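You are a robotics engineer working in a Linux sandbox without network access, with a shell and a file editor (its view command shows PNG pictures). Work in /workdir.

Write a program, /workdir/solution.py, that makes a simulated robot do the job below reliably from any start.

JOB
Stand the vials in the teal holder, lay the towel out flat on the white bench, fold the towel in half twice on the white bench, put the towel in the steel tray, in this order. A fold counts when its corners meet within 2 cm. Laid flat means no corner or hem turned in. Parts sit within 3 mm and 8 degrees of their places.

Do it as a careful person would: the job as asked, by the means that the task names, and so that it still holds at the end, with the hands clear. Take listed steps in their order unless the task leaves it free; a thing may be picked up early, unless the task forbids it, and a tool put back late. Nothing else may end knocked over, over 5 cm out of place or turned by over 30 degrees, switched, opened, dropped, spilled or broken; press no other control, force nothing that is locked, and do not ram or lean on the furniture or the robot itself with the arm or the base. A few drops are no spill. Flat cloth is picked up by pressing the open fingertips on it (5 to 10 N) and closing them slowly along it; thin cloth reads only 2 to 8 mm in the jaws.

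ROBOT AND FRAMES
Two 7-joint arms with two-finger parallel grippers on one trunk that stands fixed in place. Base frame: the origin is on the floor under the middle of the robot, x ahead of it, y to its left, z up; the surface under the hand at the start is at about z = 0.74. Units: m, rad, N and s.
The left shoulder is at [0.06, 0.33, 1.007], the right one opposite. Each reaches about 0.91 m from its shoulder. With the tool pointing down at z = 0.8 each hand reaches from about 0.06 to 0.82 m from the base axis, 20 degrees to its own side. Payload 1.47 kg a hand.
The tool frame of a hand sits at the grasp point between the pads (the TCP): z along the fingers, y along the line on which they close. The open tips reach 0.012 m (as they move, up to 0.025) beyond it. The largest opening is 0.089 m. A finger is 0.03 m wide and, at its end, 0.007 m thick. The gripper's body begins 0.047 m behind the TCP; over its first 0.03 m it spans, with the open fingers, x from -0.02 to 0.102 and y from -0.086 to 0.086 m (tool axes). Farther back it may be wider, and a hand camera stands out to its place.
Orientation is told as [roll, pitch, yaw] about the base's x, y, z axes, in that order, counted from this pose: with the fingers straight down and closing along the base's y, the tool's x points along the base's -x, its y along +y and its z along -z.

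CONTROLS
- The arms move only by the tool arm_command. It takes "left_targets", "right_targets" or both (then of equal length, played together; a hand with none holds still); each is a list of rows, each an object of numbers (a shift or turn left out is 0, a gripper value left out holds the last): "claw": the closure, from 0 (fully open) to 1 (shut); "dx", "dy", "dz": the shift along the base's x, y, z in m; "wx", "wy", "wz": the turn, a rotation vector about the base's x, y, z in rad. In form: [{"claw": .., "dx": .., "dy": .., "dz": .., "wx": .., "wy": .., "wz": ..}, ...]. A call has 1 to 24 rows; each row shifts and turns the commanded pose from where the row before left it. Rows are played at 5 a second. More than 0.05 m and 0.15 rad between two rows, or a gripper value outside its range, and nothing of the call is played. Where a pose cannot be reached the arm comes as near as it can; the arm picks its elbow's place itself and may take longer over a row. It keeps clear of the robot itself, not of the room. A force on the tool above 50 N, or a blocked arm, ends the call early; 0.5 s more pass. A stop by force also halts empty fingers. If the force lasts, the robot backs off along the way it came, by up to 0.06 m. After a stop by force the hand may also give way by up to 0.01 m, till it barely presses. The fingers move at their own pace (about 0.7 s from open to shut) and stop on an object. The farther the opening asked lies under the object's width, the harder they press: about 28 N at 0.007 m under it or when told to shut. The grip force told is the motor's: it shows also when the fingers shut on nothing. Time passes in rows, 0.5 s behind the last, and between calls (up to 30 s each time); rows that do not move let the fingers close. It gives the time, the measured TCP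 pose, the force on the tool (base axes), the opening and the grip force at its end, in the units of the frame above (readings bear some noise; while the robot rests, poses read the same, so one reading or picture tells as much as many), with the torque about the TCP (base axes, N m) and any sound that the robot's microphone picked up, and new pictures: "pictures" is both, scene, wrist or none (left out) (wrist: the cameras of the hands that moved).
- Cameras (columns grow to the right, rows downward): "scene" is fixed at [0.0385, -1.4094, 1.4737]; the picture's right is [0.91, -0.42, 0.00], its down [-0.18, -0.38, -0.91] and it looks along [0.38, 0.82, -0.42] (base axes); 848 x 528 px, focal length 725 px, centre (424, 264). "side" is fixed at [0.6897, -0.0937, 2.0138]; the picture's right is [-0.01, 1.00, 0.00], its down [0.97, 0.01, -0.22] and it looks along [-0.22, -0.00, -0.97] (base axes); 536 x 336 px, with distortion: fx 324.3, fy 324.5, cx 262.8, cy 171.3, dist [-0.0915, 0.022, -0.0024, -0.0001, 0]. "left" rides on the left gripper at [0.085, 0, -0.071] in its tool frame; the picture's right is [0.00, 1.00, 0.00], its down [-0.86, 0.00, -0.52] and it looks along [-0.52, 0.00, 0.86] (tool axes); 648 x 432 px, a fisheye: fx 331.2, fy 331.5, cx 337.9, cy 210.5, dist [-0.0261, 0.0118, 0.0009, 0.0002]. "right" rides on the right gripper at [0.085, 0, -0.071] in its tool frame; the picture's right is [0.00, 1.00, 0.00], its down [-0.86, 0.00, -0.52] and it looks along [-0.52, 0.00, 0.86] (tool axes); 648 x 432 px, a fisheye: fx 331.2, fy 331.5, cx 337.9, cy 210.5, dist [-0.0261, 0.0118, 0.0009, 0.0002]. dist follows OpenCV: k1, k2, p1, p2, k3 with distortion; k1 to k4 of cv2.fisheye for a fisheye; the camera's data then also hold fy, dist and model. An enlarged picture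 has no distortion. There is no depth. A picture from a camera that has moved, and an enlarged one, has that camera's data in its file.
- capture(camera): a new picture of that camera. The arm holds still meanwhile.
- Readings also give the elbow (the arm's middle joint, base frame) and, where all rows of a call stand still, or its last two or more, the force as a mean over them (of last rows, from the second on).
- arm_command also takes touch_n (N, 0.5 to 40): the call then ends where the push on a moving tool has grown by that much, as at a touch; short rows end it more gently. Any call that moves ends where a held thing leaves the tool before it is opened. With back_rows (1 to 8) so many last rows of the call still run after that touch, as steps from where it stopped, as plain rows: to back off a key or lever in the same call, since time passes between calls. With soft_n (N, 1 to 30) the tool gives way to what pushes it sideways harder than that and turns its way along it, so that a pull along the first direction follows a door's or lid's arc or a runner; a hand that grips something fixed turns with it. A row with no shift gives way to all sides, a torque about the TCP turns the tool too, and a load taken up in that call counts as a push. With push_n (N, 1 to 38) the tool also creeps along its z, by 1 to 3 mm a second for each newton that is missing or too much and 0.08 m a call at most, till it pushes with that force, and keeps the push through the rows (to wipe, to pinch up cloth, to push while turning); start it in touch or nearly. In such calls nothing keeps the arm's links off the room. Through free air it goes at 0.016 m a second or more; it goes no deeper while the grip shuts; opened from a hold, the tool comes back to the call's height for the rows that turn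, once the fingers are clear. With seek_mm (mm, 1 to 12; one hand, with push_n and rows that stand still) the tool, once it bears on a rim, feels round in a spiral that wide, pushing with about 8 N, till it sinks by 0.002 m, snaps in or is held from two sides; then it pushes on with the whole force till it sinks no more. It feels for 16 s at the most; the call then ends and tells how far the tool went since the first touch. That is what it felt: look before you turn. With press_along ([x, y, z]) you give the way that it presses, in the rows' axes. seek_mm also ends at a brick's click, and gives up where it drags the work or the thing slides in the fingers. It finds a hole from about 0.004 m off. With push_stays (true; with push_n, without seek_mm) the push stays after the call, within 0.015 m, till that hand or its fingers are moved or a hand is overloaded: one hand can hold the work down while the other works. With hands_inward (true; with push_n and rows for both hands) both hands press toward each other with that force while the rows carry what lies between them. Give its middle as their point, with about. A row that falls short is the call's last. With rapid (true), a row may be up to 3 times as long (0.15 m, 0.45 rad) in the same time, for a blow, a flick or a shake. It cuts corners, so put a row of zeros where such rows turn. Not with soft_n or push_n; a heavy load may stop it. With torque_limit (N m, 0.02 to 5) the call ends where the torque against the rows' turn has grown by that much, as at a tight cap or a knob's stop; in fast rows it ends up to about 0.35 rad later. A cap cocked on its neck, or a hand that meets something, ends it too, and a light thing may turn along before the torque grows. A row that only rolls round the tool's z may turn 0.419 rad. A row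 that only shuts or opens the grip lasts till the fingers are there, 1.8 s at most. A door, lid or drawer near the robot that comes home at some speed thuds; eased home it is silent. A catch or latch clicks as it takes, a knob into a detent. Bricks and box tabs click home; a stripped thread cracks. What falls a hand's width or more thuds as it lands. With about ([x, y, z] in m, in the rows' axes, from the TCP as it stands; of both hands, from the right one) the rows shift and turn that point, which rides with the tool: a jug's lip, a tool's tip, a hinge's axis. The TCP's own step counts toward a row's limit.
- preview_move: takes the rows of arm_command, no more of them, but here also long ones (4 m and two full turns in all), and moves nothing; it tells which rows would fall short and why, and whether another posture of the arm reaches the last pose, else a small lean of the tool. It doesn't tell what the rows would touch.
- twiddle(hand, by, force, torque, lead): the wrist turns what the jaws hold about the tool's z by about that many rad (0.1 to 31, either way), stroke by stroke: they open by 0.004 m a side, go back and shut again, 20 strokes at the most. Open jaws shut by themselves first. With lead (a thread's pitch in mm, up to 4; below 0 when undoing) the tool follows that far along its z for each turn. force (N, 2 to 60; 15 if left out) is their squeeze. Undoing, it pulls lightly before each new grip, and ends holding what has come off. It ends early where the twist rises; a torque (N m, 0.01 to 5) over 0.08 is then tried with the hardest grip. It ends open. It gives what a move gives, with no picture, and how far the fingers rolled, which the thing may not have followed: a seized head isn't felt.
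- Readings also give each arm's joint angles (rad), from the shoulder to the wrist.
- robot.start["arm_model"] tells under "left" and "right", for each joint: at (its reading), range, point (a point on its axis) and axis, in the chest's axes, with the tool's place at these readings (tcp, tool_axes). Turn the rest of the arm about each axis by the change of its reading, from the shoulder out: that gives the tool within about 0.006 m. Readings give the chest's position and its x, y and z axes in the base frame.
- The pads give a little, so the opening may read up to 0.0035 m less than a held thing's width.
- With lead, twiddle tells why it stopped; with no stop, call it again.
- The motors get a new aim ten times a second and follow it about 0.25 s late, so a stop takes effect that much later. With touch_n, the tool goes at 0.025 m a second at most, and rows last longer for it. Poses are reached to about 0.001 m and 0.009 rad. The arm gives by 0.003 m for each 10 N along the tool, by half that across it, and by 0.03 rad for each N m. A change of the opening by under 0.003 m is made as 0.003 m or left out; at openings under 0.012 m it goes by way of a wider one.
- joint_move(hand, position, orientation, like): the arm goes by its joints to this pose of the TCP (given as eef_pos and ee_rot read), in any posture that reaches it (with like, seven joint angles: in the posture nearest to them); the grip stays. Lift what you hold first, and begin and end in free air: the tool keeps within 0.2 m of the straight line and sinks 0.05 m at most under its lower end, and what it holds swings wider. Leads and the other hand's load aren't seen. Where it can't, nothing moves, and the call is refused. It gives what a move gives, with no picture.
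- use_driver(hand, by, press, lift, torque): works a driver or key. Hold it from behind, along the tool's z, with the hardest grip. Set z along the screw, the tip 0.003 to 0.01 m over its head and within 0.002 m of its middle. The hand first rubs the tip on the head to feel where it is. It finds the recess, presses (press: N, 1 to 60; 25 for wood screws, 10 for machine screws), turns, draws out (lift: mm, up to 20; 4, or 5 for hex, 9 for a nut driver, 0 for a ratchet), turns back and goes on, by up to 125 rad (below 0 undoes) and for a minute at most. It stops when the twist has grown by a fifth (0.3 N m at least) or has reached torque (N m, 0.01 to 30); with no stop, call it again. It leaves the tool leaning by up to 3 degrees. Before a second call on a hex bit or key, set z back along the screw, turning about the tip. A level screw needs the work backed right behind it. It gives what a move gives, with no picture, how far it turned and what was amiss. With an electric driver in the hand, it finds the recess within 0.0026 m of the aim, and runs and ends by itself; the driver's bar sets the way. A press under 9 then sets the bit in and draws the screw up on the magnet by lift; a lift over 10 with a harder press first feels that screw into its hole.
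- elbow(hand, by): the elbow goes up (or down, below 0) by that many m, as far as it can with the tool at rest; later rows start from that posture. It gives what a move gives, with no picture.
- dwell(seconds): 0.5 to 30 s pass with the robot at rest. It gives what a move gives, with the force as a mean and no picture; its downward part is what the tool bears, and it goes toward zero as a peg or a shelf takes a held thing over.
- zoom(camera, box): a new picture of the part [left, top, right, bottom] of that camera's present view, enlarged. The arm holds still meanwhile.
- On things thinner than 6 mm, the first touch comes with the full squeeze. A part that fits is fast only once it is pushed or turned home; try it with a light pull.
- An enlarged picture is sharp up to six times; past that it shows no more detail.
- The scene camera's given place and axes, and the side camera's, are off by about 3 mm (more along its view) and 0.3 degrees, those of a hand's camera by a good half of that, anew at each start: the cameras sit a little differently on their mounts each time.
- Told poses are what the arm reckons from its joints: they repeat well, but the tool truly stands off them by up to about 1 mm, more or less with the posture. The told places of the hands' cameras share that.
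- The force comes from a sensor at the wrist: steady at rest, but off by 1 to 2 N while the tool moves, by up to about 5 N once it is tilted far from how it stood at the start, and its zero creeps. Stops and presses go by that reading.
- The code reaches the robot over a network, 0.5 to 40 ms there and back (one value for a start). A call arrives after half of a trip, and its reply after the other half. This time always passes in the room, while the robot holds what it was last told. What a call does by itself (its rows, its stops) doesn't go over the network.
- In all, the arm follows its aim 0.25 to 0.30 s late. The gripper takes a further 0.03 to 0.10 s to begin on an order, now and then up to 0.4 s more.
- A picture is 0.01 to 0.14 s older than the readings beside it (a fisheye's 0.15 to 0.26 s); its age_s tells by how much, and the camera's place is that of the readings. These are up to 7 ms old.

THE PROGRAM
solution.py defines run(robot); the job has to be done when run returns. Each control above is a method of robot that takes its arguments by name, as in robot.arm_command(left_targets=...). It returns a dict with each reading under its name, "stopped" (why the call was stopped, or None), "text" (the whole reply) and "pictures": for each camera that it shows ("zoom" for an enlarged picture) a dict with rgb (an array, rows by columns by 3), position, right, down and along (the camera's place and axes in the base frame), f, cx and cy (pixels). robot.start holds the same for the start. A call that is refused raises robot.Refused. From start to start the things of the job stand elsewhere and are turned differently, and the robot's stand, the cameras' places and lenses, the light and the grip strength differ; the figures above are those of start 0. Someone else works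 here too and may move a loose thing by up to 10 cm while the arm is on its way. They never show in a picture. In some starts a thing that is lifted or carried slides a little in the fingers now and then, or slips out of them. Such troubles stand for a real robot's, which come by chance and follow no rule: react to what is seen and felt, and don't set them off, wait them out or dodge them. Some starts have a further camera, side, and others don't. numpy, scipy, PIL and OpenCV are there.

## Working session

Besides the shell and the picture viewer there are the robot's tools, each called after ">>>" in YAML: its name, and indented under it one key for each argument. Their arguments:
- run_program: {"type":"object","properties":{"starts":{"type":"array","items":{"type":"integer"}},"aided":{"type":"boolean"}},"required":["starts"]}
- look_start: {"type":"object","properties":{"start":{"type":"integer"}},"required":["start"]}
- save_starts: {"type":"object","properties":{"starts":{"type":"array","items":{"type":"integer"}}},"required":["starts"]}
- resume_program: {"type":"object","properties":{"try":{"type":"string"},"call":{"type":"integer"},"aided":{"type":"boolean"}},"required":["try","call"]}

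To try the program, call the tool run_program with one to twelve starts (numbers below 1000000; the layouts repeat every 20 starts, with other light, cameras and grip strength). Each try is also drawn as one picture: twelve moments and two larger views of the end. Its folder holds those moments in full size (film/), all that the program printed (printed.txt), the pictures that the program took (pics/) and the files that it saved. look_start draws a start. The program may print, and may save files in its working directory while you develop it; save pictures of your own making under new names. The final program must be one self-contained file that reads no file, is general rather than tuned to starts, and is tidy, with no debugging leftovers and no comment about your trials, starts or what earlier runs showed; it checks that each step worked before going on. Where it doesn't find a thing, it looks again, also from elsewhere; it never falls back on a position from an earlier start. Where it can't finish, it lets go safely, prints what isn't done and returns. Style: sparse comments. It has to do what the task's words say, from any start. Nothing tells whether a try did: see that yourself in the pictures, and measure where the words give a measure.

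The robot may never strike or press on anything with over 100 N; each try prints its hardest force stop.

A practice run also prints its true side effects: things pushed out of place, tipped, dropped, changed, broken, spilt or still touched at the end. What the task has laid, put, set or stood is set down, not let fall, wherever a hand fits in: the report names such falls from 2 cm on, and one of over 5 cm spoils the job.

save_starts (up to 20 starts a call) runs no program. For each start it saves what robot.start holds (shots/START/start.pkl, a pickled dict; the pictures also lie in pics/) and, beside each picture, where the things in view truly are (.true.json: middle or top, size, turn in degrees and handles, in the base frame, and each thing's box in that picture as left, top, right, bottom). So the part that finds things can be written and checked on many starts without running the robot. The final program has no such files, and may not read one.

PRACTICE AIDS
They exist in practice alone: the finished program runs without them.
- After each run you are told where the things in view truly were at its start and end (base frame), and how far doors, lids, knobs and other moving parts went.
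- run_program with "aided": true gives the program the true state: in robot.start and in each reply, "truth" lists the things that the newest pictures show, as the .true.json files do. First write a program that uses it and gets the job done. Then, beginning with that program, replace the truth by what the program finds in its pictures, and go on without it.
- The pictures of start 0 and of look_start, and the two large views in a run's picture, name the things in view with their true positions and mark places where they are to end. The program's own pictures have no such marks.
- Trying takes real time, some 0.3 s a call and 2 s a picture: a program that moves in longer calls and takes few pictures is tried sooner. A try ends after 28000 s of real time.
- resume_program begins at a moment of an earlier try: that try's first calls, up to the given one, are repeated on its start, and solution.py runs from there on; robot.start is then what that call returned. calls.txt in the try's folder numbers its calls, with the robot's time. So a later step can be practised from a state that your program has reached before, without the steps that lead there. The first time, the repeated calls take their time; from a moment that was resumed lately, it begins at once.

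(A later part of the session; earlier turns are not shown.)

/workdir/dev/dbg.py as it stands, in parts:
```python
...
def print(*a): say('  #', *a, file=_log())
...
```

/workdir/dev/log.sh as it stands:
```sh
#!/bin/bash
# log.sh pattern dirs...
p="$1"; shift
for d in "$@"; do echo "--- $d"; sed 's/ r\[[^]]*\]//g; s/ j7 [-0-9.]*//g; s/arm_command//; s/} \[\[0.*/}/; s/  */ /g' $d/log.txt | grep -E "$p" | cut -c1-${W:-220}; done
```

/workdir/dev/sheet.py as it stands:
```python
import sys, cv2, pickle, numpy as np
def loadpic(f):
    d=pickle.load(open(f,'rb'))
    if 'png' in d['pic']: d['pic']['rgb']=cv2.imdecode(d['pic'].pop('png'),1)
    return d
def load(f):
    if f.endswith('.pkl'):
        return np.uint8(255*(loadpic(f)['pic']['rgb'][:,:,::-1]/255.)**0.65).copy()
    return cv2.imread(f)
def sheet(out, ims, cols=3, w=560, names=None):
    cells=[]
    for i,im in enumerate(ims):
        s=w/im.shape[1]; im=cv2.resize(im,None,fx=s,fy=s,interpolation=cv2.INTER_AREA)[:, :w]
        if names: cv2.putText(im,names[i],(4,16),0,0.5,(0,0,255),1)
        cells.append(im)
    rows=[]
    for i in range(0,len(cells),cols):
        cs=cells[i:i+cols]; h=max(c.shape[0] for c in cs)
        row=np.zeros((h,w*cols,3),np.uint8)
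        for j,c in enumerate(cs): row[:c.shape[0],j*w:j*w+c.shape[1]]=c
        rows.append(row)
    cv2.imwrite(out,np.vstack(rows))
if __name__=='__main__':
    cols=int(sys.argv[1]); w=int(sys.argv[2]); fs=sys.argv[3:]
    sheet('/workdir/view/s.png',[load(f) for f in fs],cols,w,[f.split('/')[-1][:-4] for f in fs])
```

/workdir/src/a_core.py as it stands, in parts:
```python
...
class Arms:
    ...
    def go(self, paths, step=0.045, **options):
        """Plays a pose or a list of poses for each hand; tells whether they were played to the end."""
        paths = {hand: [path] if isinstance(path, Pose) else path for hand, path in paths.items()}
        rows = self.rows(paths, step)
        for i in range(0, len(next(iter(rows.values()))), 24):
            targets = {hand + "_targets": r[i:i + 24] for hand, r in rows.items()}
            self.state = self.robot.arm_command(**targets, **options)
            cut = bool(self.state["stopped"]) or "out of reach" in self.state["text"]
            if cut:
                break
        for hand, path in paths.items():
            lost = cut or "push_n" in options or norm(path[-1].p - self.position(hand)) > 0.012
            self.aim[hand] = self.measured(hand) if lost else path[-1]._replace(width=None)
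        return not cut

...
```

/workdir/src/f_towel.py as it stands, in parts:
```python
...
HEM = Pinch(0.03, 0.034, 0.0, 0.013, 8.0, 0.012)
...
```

View /workdir/view/s.png

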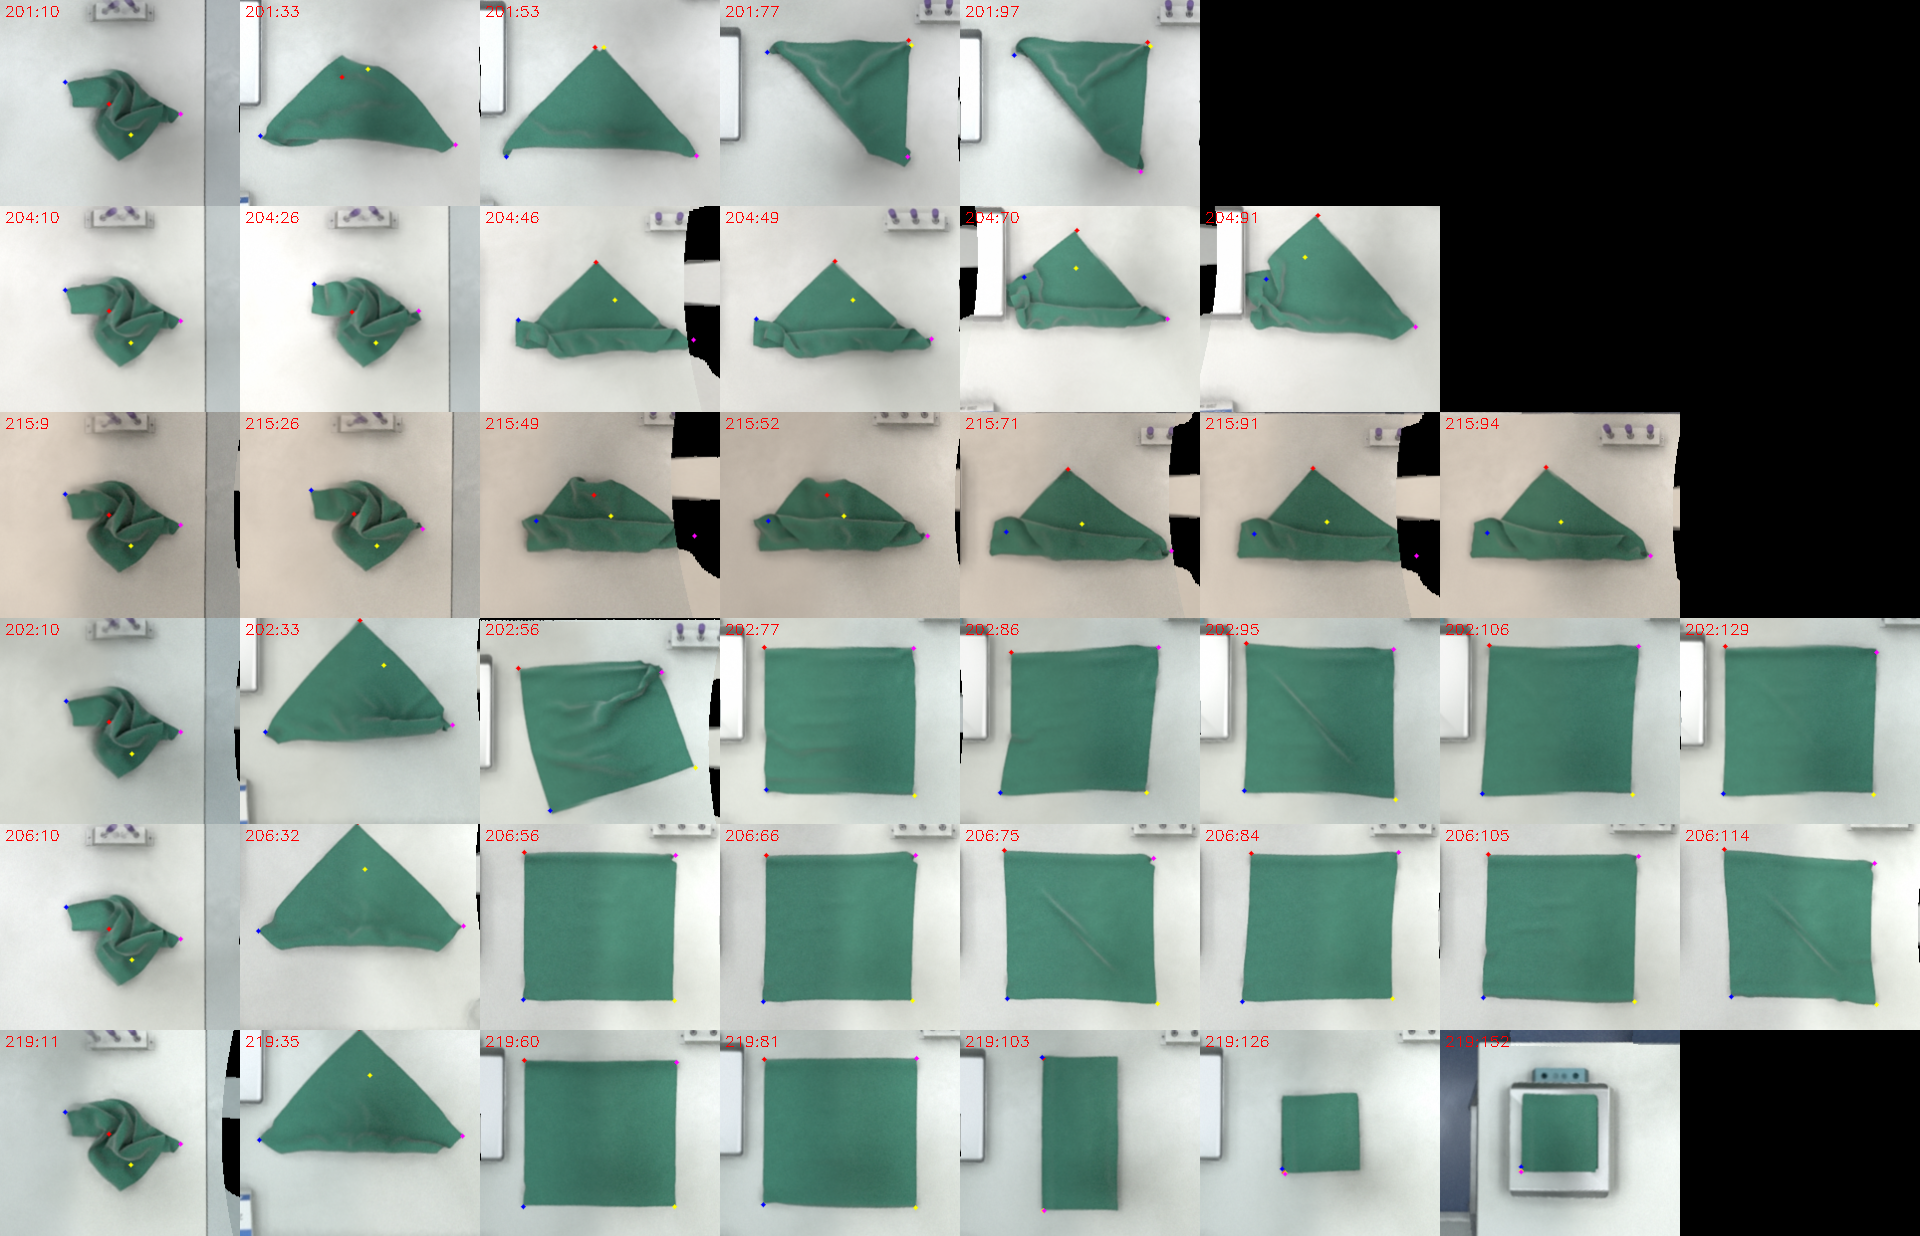

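```bash
cd /workdir; python3 - <<'E'
import re,glob
for d in sorted(glob.glob('runs/028_start*')):
    L=open(d+'/log.txt').read().split('\n')
    for i,l in enumerate(L):
        if 'cloth share' in l and 'TRUE' in L[i+1]:
            s=float(l.split()[3])
            if s>.85:
                m=re.search(r'ragged (\S+) sides \[(.*?)\] missing \[(.*?)\]',l); t=re.search(r'n(\d+) open (\S+) top (\S+) (\[\[.*\]\]) d (.*)',L[i+1])
                f=lambda x:sorted(round(1000*float(v)) for v in x.split())
                print(d[-3:],t[1],s,t[2],'top',t[3],'rag',m[1],f(m[2]),t[5],'miss',f(m[3]),'z',[round(1000*(c[2]-.74)) for c in eval(t[4])])
E
```

```text
200 56 0.958 0.96 top 0.755 rag 0.003 [338, 349, 356, 360] [335, 345, 346, 354, 485, 491] miss [2, 2, 4, 8] z [1, 15, 1, 1]
200 65 0.977 0.98 top 0.755 rag 0.003 [348, 354, 355, 359] [345, 346, 350, 355, 480, 507] miss [2, 2, 3, 7] z [1, 15, 1, 1]
202 77 0.945 0.96 top 0.755 rag 0.005 [343, 345, 352, 356] [333, 346, 348, 349, 478, 495] miss [4, 4, 7, 9] z [1, 15, 1, 1]
202 86 0.889 0.91 top 0.755 rag 0.009 [332, 333, 344, 347] [330, 342, 343, 345, 459, 502] miss [1, 2, 3, 12] z [1, 9, 1, 1]
202 95 0.935 0.95 top 0.753 rag 0.005 [343, 344, 345, 348] [345, 346, 353, 355, 481, 508] miss [1, 3, 4, 4] z [1, 10, 1, 1]
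202 106 0.94 0.95 top 0.749 rag 0.004 [341, 347, 349, 351] [347, 349, 350, 353, 485, 504] miss [1, 2, 2, 4] z [2, 9, 1, 1]
202 129 0.949 0.97 top 0.756 rag 0.004 [342, 348, 350, 357] [334, 344, 352, 356, 489, 491] miss [1, 2, 3, 10] z [1, 9, 1, 1]
202 139 0.931 0.95 top 0.753 rag 0.006 [333, 338, 353, 355] [339, 347, 352, 356, 478, 507] miss [2, 2, 4, 5] z [1, 9, 1, 1]
202 148 0.903 0.92 top 0.753 rag 0.007 [333, 335, 343, 350] [333, 343, 346, 351, 469, 502] miss [2, 2, 2, 12] z [1, 10, 1, 1]
202 157 0.959 0.98 top 0.753 rag 0.004 [345, 346, 351, 357] [349, 350, 352, 358, 490, 506] miss [1, 2, 3, 5] z [1, 10, 1, 1]
205 55 0.968 0.98 top 0.755 rag 0.004 [347, 349, 358, 358] [345, 346, 351, 353, 491, 496] miss [3, 5, 6, 6] z [10, 2, 1, 2]
206 56 0.954 0.97 top 0.752 rag 0.003 [345, 349, 350, 357] [341, 345, 353, 353, 490, 494] miss [1, 4, 7, 10] z [2, 1, 1, 1]
206 66 0.934 0.95 top 0.750 rag 0.003 [340, 344, 346, 353] [339, 342, 350, 350, 483, 494] miss [1, 2, 2, 10] z [1, 1, 1, 1]
206 75 0.938 0.96 top 0.754 rag 0.006 [344, 345, 346, 350] [339, 348, 350, 352, 475, 507] miss [0, 3, 3, 9] z [1, 1, 1, 1]
206 84 0.919 0.94 top 0.748 rag 0.004 [339, 339, 345, 348] [342, 346, 347, 351, 475, 504] miss [2, 3, 3, 4] z [2, 1, 1, 6]
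206 105 0.939 0.96 top 0.753 rag 0.006 [334, 350, 351, 354] [335, 341, 352, 355, 486, 492] miss [1, 4, 5, 6] z [2, 1, 1, 3]
206 114 0.89 0.92 top 0.750 rag 0.007 [327, 331, 342, 349] [333, 341, 345, 353, 460, 509] miss [1, 1, 4, 6] z [1, 1, 1, 2]
206 123 0.924 0.94 top 0.750 rag 0.004 [333, 338, 349, 353] [340, 348, 351, 355, 480, 506] miss [2, 2, 3, 4] z [2, 1, 1, 5]
206 133 0.927 0.95 top 0.752 rag 0.004 [338, 343, 346, 347] [343, 350, 351, 354, 483, 506] miss [1, 1, 1, 3] z [2, 1, 1, 4]
206 143 0.937 0.96 top 0.748 rag 0.004 [339, 341, 351, 352] [343, 349, 351, 356, 484, 505] miss [1, 1, 2, 3] z [3, 1, 1, 5]
206 163 0.943 0.97 top 0.755 rag 0.005 [342, 348, 348, 355] [337, 341, 354, 354, 489, 491] miss [0, 2, 7, 10] z [2, 1, 1, 3]
206 172 0.892 0.91 top 0.752 rag 0.007 [328, 337, 341, 345] [335, 343, 349, 350, 465, 508] miss [1, 4, 5, 5] z [1, 1, 1, 5]
206 182 0.894 0.91 top 0.750 rag 0.006 [329, 332, 343, 349] [334, 345, 346, 353, 467, 506] miss [1, 4, 4, 6] z [2, 1, 1, 4]
206 192 0.889 0.91 top 0.754 rag 0.008 [324, 326, 347, 353] [331, 346, 348, 356, 467, 508] miss [3, 5, 5, 5] z [1, 1, 1, 5]
206 202 0.951 0.96 top 0.748 rag 0.003 [342, 346, 350, 355] [347, 353, 353, 356, 491, 505] miss [1, 1, 2, 2] z [2, 1, 1, 3]
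207 58 0.955 0.97 top 0.751 rag 0.003 [345, 349, 353, 354] [339, 349, 351, 357, 492, 496] miss [2, 2, 6, 8] z [2, 3, 1, 1]
211 81 0.96 0.98 top 0.752 rag 0.003 [347, 348, 352, 358] [344, 348, 352, 352, 489, 499] miss [2, 3, 8, 8] z [1, 1, 1, 1]
219 60 0.949 0.96 top 0.755 rag 0.003 [338, 345, 354, 358] [338, 341, 355, 356, 492, 492] miss [1, 2, 2, 4] z [1, 8, 1, 1]
219 81 0.974 0.98 top 0.755 rag 0.003 [342, 355, 359, 360] [339, 349, 357, 357, 495, 496] miss [4, 4, 5, 6] z [1, 2, 1, 1]
223 60 0.942 0.95 top 0.755 rag 0.004 [337, 343, 354, 355] [343, 347, 353, 357, 491, 499] miss [1, 2, 3, 3] z [9, 6, 1, 1]
223 82 0.971 0.99 top 0.749 rag 0.002 [349, 352, 356, 356] [347, 353, 353, 355, 497, 500] miss [2, 4, 5, 7] z [9, 5, 1, 1]
228 56 0.972 0.99 top 0.753 rag 0.002 [348, 352, 355, 358] [348, 350, 352, 357, 497, 499] miss [2, 3, 3, 6] z [13, 3, 1, 1]
```

```bash
cd /workdir; f=""; for s in 207 228 200 205 219 223; do d=runs/028_start$s; n=$(awk '/== fold_again/{p=1} p&&/peek lifted/{print $4; exit}' $d/log.txt); f="$f $d/p$(printf %03d $((n-1)))_zoom.pkl $d/p$(printf %03d $n)_zoom.pkl"; echo "-- $s $n"; awk '/== fold_again/{p=1} /== stow/{p=0} p&&/TRUE|widths/' $d/log.txt | uniq -f4 | cut -c1-190 | head -4;  done; python3 dev/sheet.py 4 480 $f; awk '/== fold_again/{p=1} /widths/{if(p)exit} p' runs/028_start228/log.txt | sed 's/ j7 [-0-9.]*//g; s/arm_command//; s/} \[\[0.*/}/; s/ r\[[^]]*\]//g' | cut -c1-200
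```

```text
-- 207 94
  #   TRUE n94 open 0.46 top 0.778 [[0.342, 0.122, 0.743], [0.339, 0.116, 0.748], [0.66, 0.124, 0.741], [0.663, 0.124, 0.742]] d [3, 8, 318, 321, 321, 324]
  # widths [0.0027, 0.0027]
  #   TRUE n97 open 0.10 top 0.942 [[0.494, 0.116, 0.764], [0.46, 0.029, 0.747], [0.535, 0.059, 0.741], [0.513, 0.11, 0.764]] d [20, 60, 74, 81, 95, 98]
  #   TRUE n105 open 0.27 top 0.768 [[0.559, 0.132, 0.748], [0.518, 0.006, 0.741], [0.575, 0.052, 0.754], [0.586, 0.115, 0.741]] d [33, 65, 74, 82, 128, 133]
-- 228 91
  #   TRUE n91 open 0.46 top 0.779 [[0.659, 0.09, 0.751], [0.341, 0.09, 0.746], [0.337, 0.089, 0.741], [0.66, 0.089, 0.745]] d [6, 6, 318, 319, 322, 323]
  # widths [0.0023, 0.0049]
  #   TRUE n94 open 0.09 top 0.943 [[0.52, 0.083, 0.768], [0.477, 0.082, 0.767], [0.463, 0.022, 0.741], [0.529, 0.016, 0.741]] d [43, 66, 67, 73, 88, 88]
  #   TRUE n102 open 0.27 top 0.784 [[0.584, 0.088, 0.744], [0.559, 0.069, 0.741], [0.523, 0.018, 0.741], [0.562, 0.012, 0.741]] d [32, 39, 57, 62, 79, 93]
-- 200 99
  #   TRUE n99 open 0.45 top 0.782 [[0.334, 0.083, 0.741], [0.335, 0.08, 0.741], [0.653, 0.091, 0.741], [0.644, 0.086, 0.743]] d [3, 10, 309, 310, 318, 319]
  # widths [0.0047, 0.0031]
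  #   TRUE n102 open 0.06 top 0.945 [[0.495, 0.083, 0.766], [0.505, 0.079, 0.765], [0.507, 0.084, 0.764], [0.508, 0.08, 0.776]] d [5, 11, 11, 12, 13, 17]
  #   TRUE n110 open 0.25 top 0.764 [[0.584, 0.089, 0.744], [0.59, 0.083, 0.744], [0.593, 0.086, 0.746], [0.584, 0.08, 0.748]] d [5, 8, 8, 10, 10, 11]
-- 205 90
  #   TRUE n90 open 0.45 top 0.781 [[0.653, 0.093, 0.751], [0.339, 0.086, 0.742], [0.334, 0.085, 0.741], [0.651, 0.094, 0.744]] d [5, 7, 312, 314, 317, 319]
  # widths [0.0047, 0.0047]
  #   TRUE n93 open 0.05 top 0.945 [[0.513, 0.082, 0.766], [0.486, 0.081, 0.766], [0.486, 0.085, 0.763], [0.506, 0.082, 0.766]] d [5, 7, 20, 20, 27, 27]
  #   TRUE n101 open 0.25 top 0.756 [[0.589, 0.084, 0.755], [0.577, 0.089, 0.741], [0.586, 0.088, 0.742], [0.589, 0.085, 0.749]] d [6, 8, 9, 14, 15, 19]
-- 219 116
  #   TRUE n116 open 0.45 top 0.778 [[0.376, -0.008, 0.743], [0.373, -0.006, 0.743], [0.693, -0.008, 0.744], [0.695, -0.006, 0.744]] d [3, 4, 317, 319, 320, 322]
  # widths [0.0036, 0.0057]
  #   TRUE n119 open 0.05 top 0.944 [[0.523, 0.003, 0.762], [0.523, 0.002, 0.764], [0.543, 0.002, 0.765], [0.543, 0.005, 0.761]] d [2, 5, 20, 20, 20, 20]
  #   TRUE n126 open 0.26 top 0.754 [[0.63, 0.002, 0.741], [0.621, -0.002, 0.741], [0.632, 0.004, 0.748], [0.634, 0.005, 0.746]] d [3, 7, 8, 10, 14, 16]
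-- 223 117
  #   TRUE n117 open 0.46 top 0.777 [[0.345, -0.037, 0.745], [0.344, -0.037, 0.753], [0.662, -0.037, 0.747], [0.664, -0.035, 0.747]] d [3, 8, 317, 318, 319, 320]
  # widths [0.0048, 0.0044]
  #   TRUE n120 open 0.06 top 0.944 [[0.484, -0.034, 0.765], [0.472, -0.031, 0.771], [0.51, -0.033, 0.767], [0.51, -0.031, 0.765]] d [3, 14, 26, 26, 38, 38]
  #   TRUE n128 open 0.27 top 0.755 [[0.593, -0.036, 0.746], [0.583, -0.04, 0.741], [0.596, -0.033, 0.749], [0.595, -0.036, 0.749]] d [3, 4, 5, 12, 15, 17]
  # == fold_again
80  3s t=139.0 L n9 [0.4977,0.0816,0.8461] F[0.1,0.0,0.3] w0.0455 R n9 [0.4971,-0.0792,0.8458] F[0.1,-0.1,0.3] w0.0461 
81 capture 1s {'camera': 'left'}
  # middle [-0.0020000000000000018, 0.001999999999999995] 0.0005000000000000004
  # take left [0.5007 0.0902] [0.5007 0.0907] 4.71 [-0.  0.]
82 capture 1s {'camera': 'right'}
  # middle [0.004499999999999997, 0.0010000000000000009] -0.0015000000000000013
  # take right [ 0.4997 -0.0881] [ 0.4997 -0.0866] -4.72 [0. 0.]
83  4s t=140.8 L n5 [0.5012,0.0811,0.766] F[-1.1,0.7,6.4] w0.0461 R n5 [0.5008,-0.076,0.7659] F[-0.9,-0.7,7.0] w0.0464 
84  4s t=141.5 L n1 [0.5026,0.0803,0.7656] F[-1.9,1.3,12.5] w0.0464 R n1 [0.5013,-0.0756,0.7657] F[-1.8,-1.8,13.5] w0.0467 
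85  5s t=142.3 L n1 [0.5028,0.0803,0.7655] F[-2.4,1.6,14.4] w0.0467 R n1 [0.5015,-0.0756,0.7656] F[-2.0,-2.0,13.7] w0.0467 
86  8s t=143.5 L n1 [0.5041,0.0786,0.7674] F[-2.1,1.0,16.7] w0.0287 R n1 [0.503,-0.0738,0.767] F[-1.4,-0.3,16.3] w0.0284 
87  12s t=145.2 L n1 [0.5045,0.0784,0.7676] F[-1.3,0.9,16.6] w0.0128 R n1 [0.5025,-0.0739,0.7672] F[-1.4,0.4,15.6] w0.0133 
88  57s t=150.7 L n1 [0.5043,0.0784,0.7672] F[-1.0,0.7,15.8] w0.0052 R n1 [0.5035,-0.0739,0.7669] F[-1.0,-0.5,15.4] w0.0052 
89  20s t=152.4 L n3 [0.5003,0.0808,0.7874] F[0.0,-0.1,0.1] w0.0023 R n3 [0.5002,-0.0771,0.7885] F[0.1,0.1,0.2] w0.0049 
90 zoom 3s {'camera': 'left','box': [188,105,488,305]}
91 zoom 2s {'camera': 'right','box': [188,105,488,305]}
  #   peek lifted 91 [0.0023, 0.0049]
  #   TRUE n91 open 0.46 top 0.779 [[0.659, 0.09, 0.751], [0.341, 0.09, 0.746], [0.337, 0.089, 0.741], [0.66, 0.089, 0.745]] d [6, 6, 318, 319, 322, 323]
```

View /workdir/view/s.png

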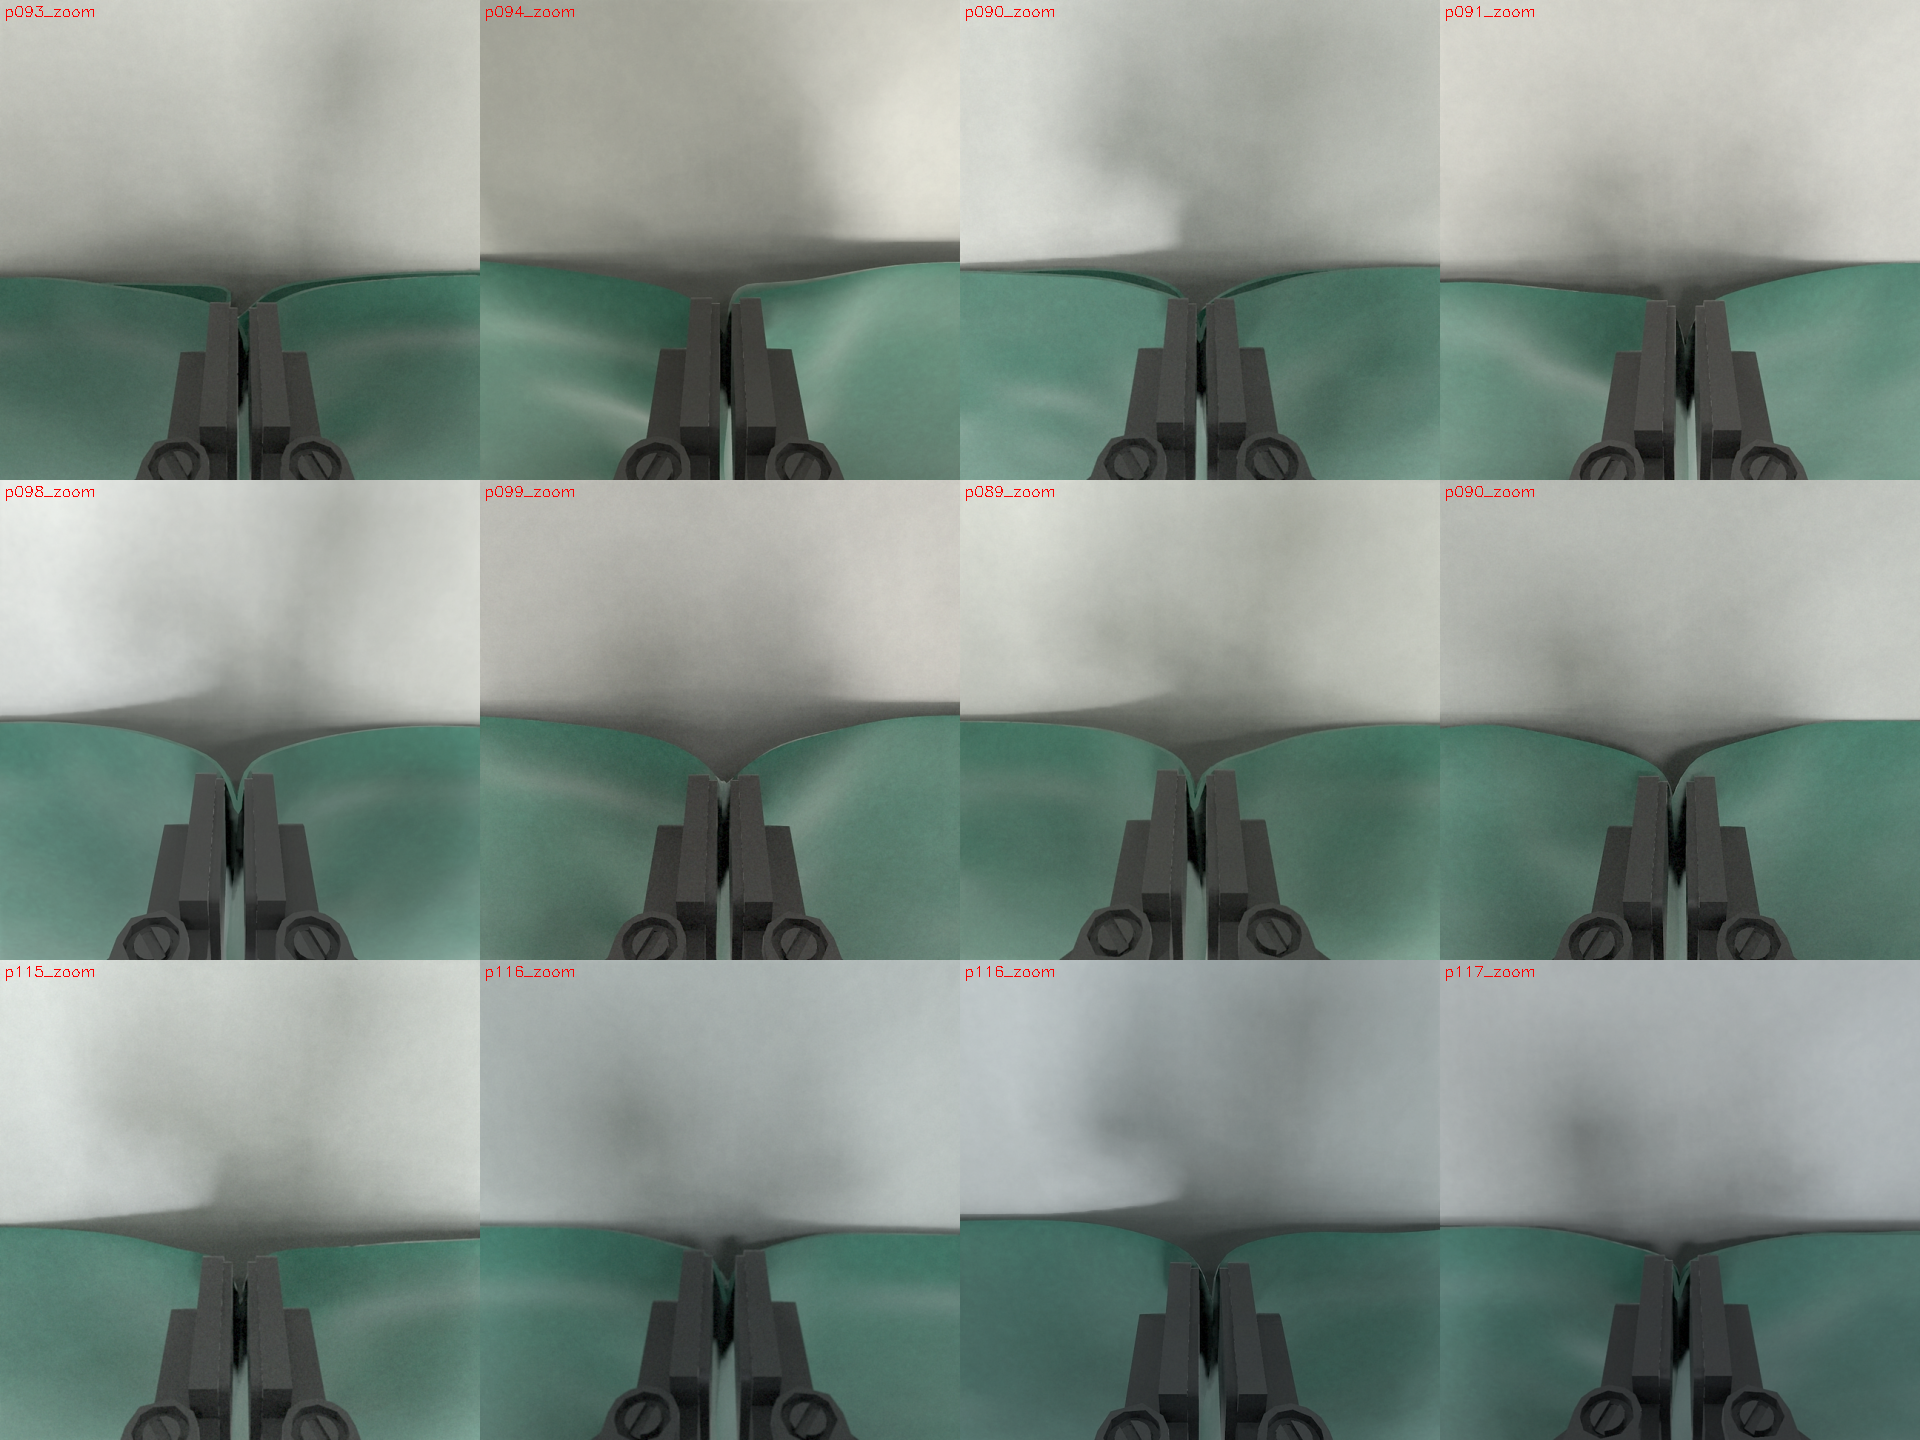

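```bash
cd /workdir
W=330 dev/log.sh '^(9[6-9]|100|13[5-9]|14[0-6]) ' runs/028_start211; sed -n '/^class Fingers/,/^class Towel/p' src/f_towel.py | sed -n '35,140p'
```

```text
--- runs/028_start211
96 5s t=154.3 L n1 [0.3804,-0.034,0.9558] F[0.4,0.4,-0.3] w0.0029 R n1 [0.708,-0.0382,0.9544] F[0.0,-0.2,-0.8] w0.0029 {'touch_n': 2.5}
97 zoom 2s {'camera': 'scene','box': [230,104,500,329]}
98 12s t=156.6 L n24 [0.3813,-0.1334,0.942] F[0.3,0.2,-0.2] w0.0029 R n24 [0.7096,-0.1474,0.9392] F[-0.1,-0.1,-0.7] w0.0029 !! left hand out of reach,approached as far as the arm can: row 8 (row 8: the arm would meet the other arm; short by 0.011 m and 0.0 rad)
99 33s t=161.1 L n19 [0.3828,0.0474,0.7709] F[0.2,0.2,-0.2] w0.0026 R n19 [0.7038,0.0436,0.7703] F[-0.1,0.1,-0.9] w0.0029 
100 10s t=163.1 L n6 [0.383,0.0478,0.8808] F[0.4,0.4,-0.1] w0.0176 R n6 [0.7041,0.0425,0.879] F[0.6,0.0,-1.2] w0.0176 
135 6s t=213.2 L n1 [0.4579,0.0375,0.7669] F[-3.9,1.4,8.7] w0.0221 R n1 [0.4609,-0.1066,0.7676] F[0.6,-0.4,5.3] w0.0211 
136 15s t=215.1 L n1 [0.459,0.0374,0.7671] F[0.0,0.4,2.0] w0.0112 R n1 [0.4614,-0.1069,0.7696] F[-0.1,-0.2,2.0] w0.0109 !! stopped in row 1 (left hand): the held thing left the tool; the commanded pose is now the measured one
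137 16s t=216.4 L n1 [0.459,0.0372,0.767] F[0.8,-0.1,2.5] w0.0038 R n1 [0.4615,-0.1062,0.7698] F[-0.3,0.1,2.3] w0.0045 
138 17s t=217.6 L n3 [0.4586,0.0374,0.7968] F[0.3,0.1,-0.2] w0.0038 R n3 [0.4609,-0.1071,0.7983] F[-1.3,-0.1,-0.9] w0.0045 
139 zoom 3s {'camera': 'left','box': [188,105,488,305]}
140 zoom 3s {'camera': 'right','box': [188,105,488,305]}
141 65s t=223.2 L n24 [0.569,-0.2833,1.0015] F[0.3,-1.1,0.2] w0.0038 R n24 [0.5767,-0.4362,1.0035] F[0.1,1.4,-0.2] w0.0038 
142 zoom 2s {'camera': 'scene','box': [295,68,468,212]}
143 capture 3s {'camera': 'right'}
144 58s t=228.9 L n24 [0.532,-0.2871,0.837] F[0.3,0.3,-0.2] w0.0038 R n24 [0.534,-0.4363,0.8373] F[0.3,-0.2,-0.6] w0.0038 
145 24s t=230.8 L n6 [0.4877,-0.2901,0.7766] F[0.5,0.0,0.4] w0.0038 R n6 [0.4886,-0.4369,0.7771] F[0.5,-0.1,3.2] w0.0045 
146 13s t=233.6 L n6 [0.4884,-0.2906,0.8862] F[0.1,0.3,0.0] w0.0179 R n6 [0.4876,-0.4367,0.8858] F[0.7,0.4,-0.4] w0.0176 
            if stretch(hand, tips_at(at(point, BENCH_Z), yaw, lean)) < STRETCH_LIMIT:
                break
        return tips_over(point, height, yaw, lean, grip.pinch.width)

    def refined(self, hand, grip):
        view = self.arms.look(hand)
        if grip.pinch in (TIP, TUFT):
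            point = find_tip(view, grip.point, grip.outer)
        elif grip.pinch.bite:
            point = find_corner(view, grip.point, grip.out, grip.outer)
        else:
            point = find_middle(view, grip.point, grip.outer)
        print('take', hand, grip.point, point, round(self.arms.aim[hand].yaw, 2), self.arms.aim[hand].lean)
        return None if point is None else grip._replace(point=point)

    def press(self, forces):
        arms = self.arms
        for _ in range(4):
            excess = {hand: arms.force(hand)[2] - force for hand, force in forces.items()}
            if max(map(abs, excess.values())) < 1.5:
                break
            arms.go({hand: arms.shifted(hand, excess[hand] * 0.0005 * UP) for hand in forces})

    def stroke(self, ends):
        """Draws the slack out between two opposite corners, then brushes each outward while the other hand holds on."""
        arms, axis = self.arms, unit(ends["left"] - ends["right"])
        pull = max(0.0, 1.39 * TOWEL - norm(ends["left"] - ends["right"])) / 2

        def landing(hand):
            start, end = ends[hand] - SIDE[hand] * 0.07 * axis, at(ends[hand], BENCH_Z)
            yaw = within_wrist(hand, end, arms.aim[hand].yaw)
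            return [tips_over(start, h, yaw, lean_to_reach(hand, end), 0.0) for h in (0.1, 0.03, 0.01, 0.004, 0.0005)]

        def outward(hand, *steps):
            return [arms.shifted(hand, at(SIDE[hand] * shift * axis, z)) for shift, z in steps]

        if not arms.go({hand: landing(hand) for hand in HANDS}):
            return
        self.press(dict.fromkeys(HANDS, 4.0))
        arms.go({hand: outward(hand, (pull, 0.0)) for hand in HANDS}, 0.008)
        for hand in HANDS:
            back = [(0.0, 0.03), (0.0, 0.005), (0.0, 0.0)] if hand == HANDS[0] else []
            arms.go({hand: outward(hand, (0.0, 0.0025), (0.062, 0.0025), (0.066, 0.03), *back)}, 0.012)

    def take(self, grips, axis=LEFTWARD):
        """Pinches the towel after a close look and lifts it a little; lays it back unless all hands hold."""
        arms = self.arms
        yaws = self.choose_yaws(grips, axis)

        def descend(heights):
            return arms.go({hand: [self.over(hand, grip, yaws[hand], h) for h in heights] for hand, grip in grips.items()})

        arms.roll(yaws)
        if not descend((0.14, 0.085, 0.085)):
            return False
        grips = {hand: self.refined(hand, grip) for hand, grip in grips.items()}
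        arms.sync(grips)
        if not all(grips.values()) or not descend((0.05, 0.02, 0.009, 0.004, -0.0007)):
            return False
        self.press({hand: grip.pinch.press for hand, grip in grips.items()})
        for share in (0.62, 0.32, 0.0, 0.0):
            if arms.go({hand: arms.shifted(hand, width=share * grip.pinch.width) for hand, grip in grips.items()}) and not share:
                break
        peek(self, 'closed')
        arms.sync(grips)
        arms.go({hand: arms.shifted(hand, 0.03 * UP) for hand in grips}, step=0.01)
        peek(self, 'lifted'); print('widths', [arms.width(h) for h in grips])
        if all(hand in self.holding() and arms.width(hand) < grip.pinch.most for hand, grip in grips.items()):
            return True
        arms.go({hand: arms.shifted(hand, (BENCH_Z + 0.01 - arms.tips(hand)[2]) * UP) for hand in grips})
        self.let_go(grips, 0.04)
        return False

    def draw_taut(self, hold, xy, z, apart):
        hold.apart = max(hold.apart, apart)
        self.arms.go(hold.poses(xy, z), step=0.003, touch_n=2.5)
        hold.apart = norm(self.arms.tips("left") - self.arms.tips("right")) - 0.001
        print('apart', hold.apart, self.arms.force('left'), self.arms.force('right'), self.arms.width('left'), self.arms.width('right'))
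        peek(self, 'hang')
        return len(self.holding()) == 2

    def carry(self, steps, step):
        """Plays poses for both hands; tells whether both still hold the towel at the last of them."""
        for _ in range(3):
            if self.arms.go({hand: [poses[hand] for poses in steps] for hand in HANDS}, step) or len(self.holding()) < 2:
                break
            offsets = [norm(poses["left"].p - self.arms.position("left")) for poses in steps]
            steps = steps[min(np.argmin(offsets) + 1, len(steps) - 1):]
        return len(self.holding()) == 2 and all(norm(steps[-1][hand].p - self.arms.position(hand)) < 0.015 for hand in HANDS)

    def let_go(self, hands, width):
        arms = self.arms
        peek(self, 'release')
        arms.go({hand: [arms.shifted(hand, width=width)] + [arms.shifted(hand, z * UP) for z in (0.0, 0.008, 0.02, 0.11)]
                 for hand in hands})


class Towel:
```

```bash
cd /workdir && ls && wc -l src/*.py dev/* 2>/dev/null | tail -40
```

```text
dev
pics
runs
shots
solution.py
src
start0
view
  280 src/a_core.py
   92 src/b_view.py
  202 src/c_find.py
  170 src/e_job.py
  439 src/f_towel.py
   15 dev/NOTES.md
   43 dev/base0.py
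    3 dev/build.sh
   80 dev/dbg.py
   56 dev/exp.py
  300 dev/f_towel_v1.txt
   12 dev/lib.py
   14 dev/lint.py
    4 dev/log.sh
    9 dev/main.py
   20 dev/main_towel.py
   53 dev/mock.py
   25 dev/sheet.py
    1 dev/show.sh
   29 dev/story.py
   23 dev/sum.py
   31 dev/x1.py
   30 dev/x2.py
    4 dev/zooms.sh
 1935 total
```

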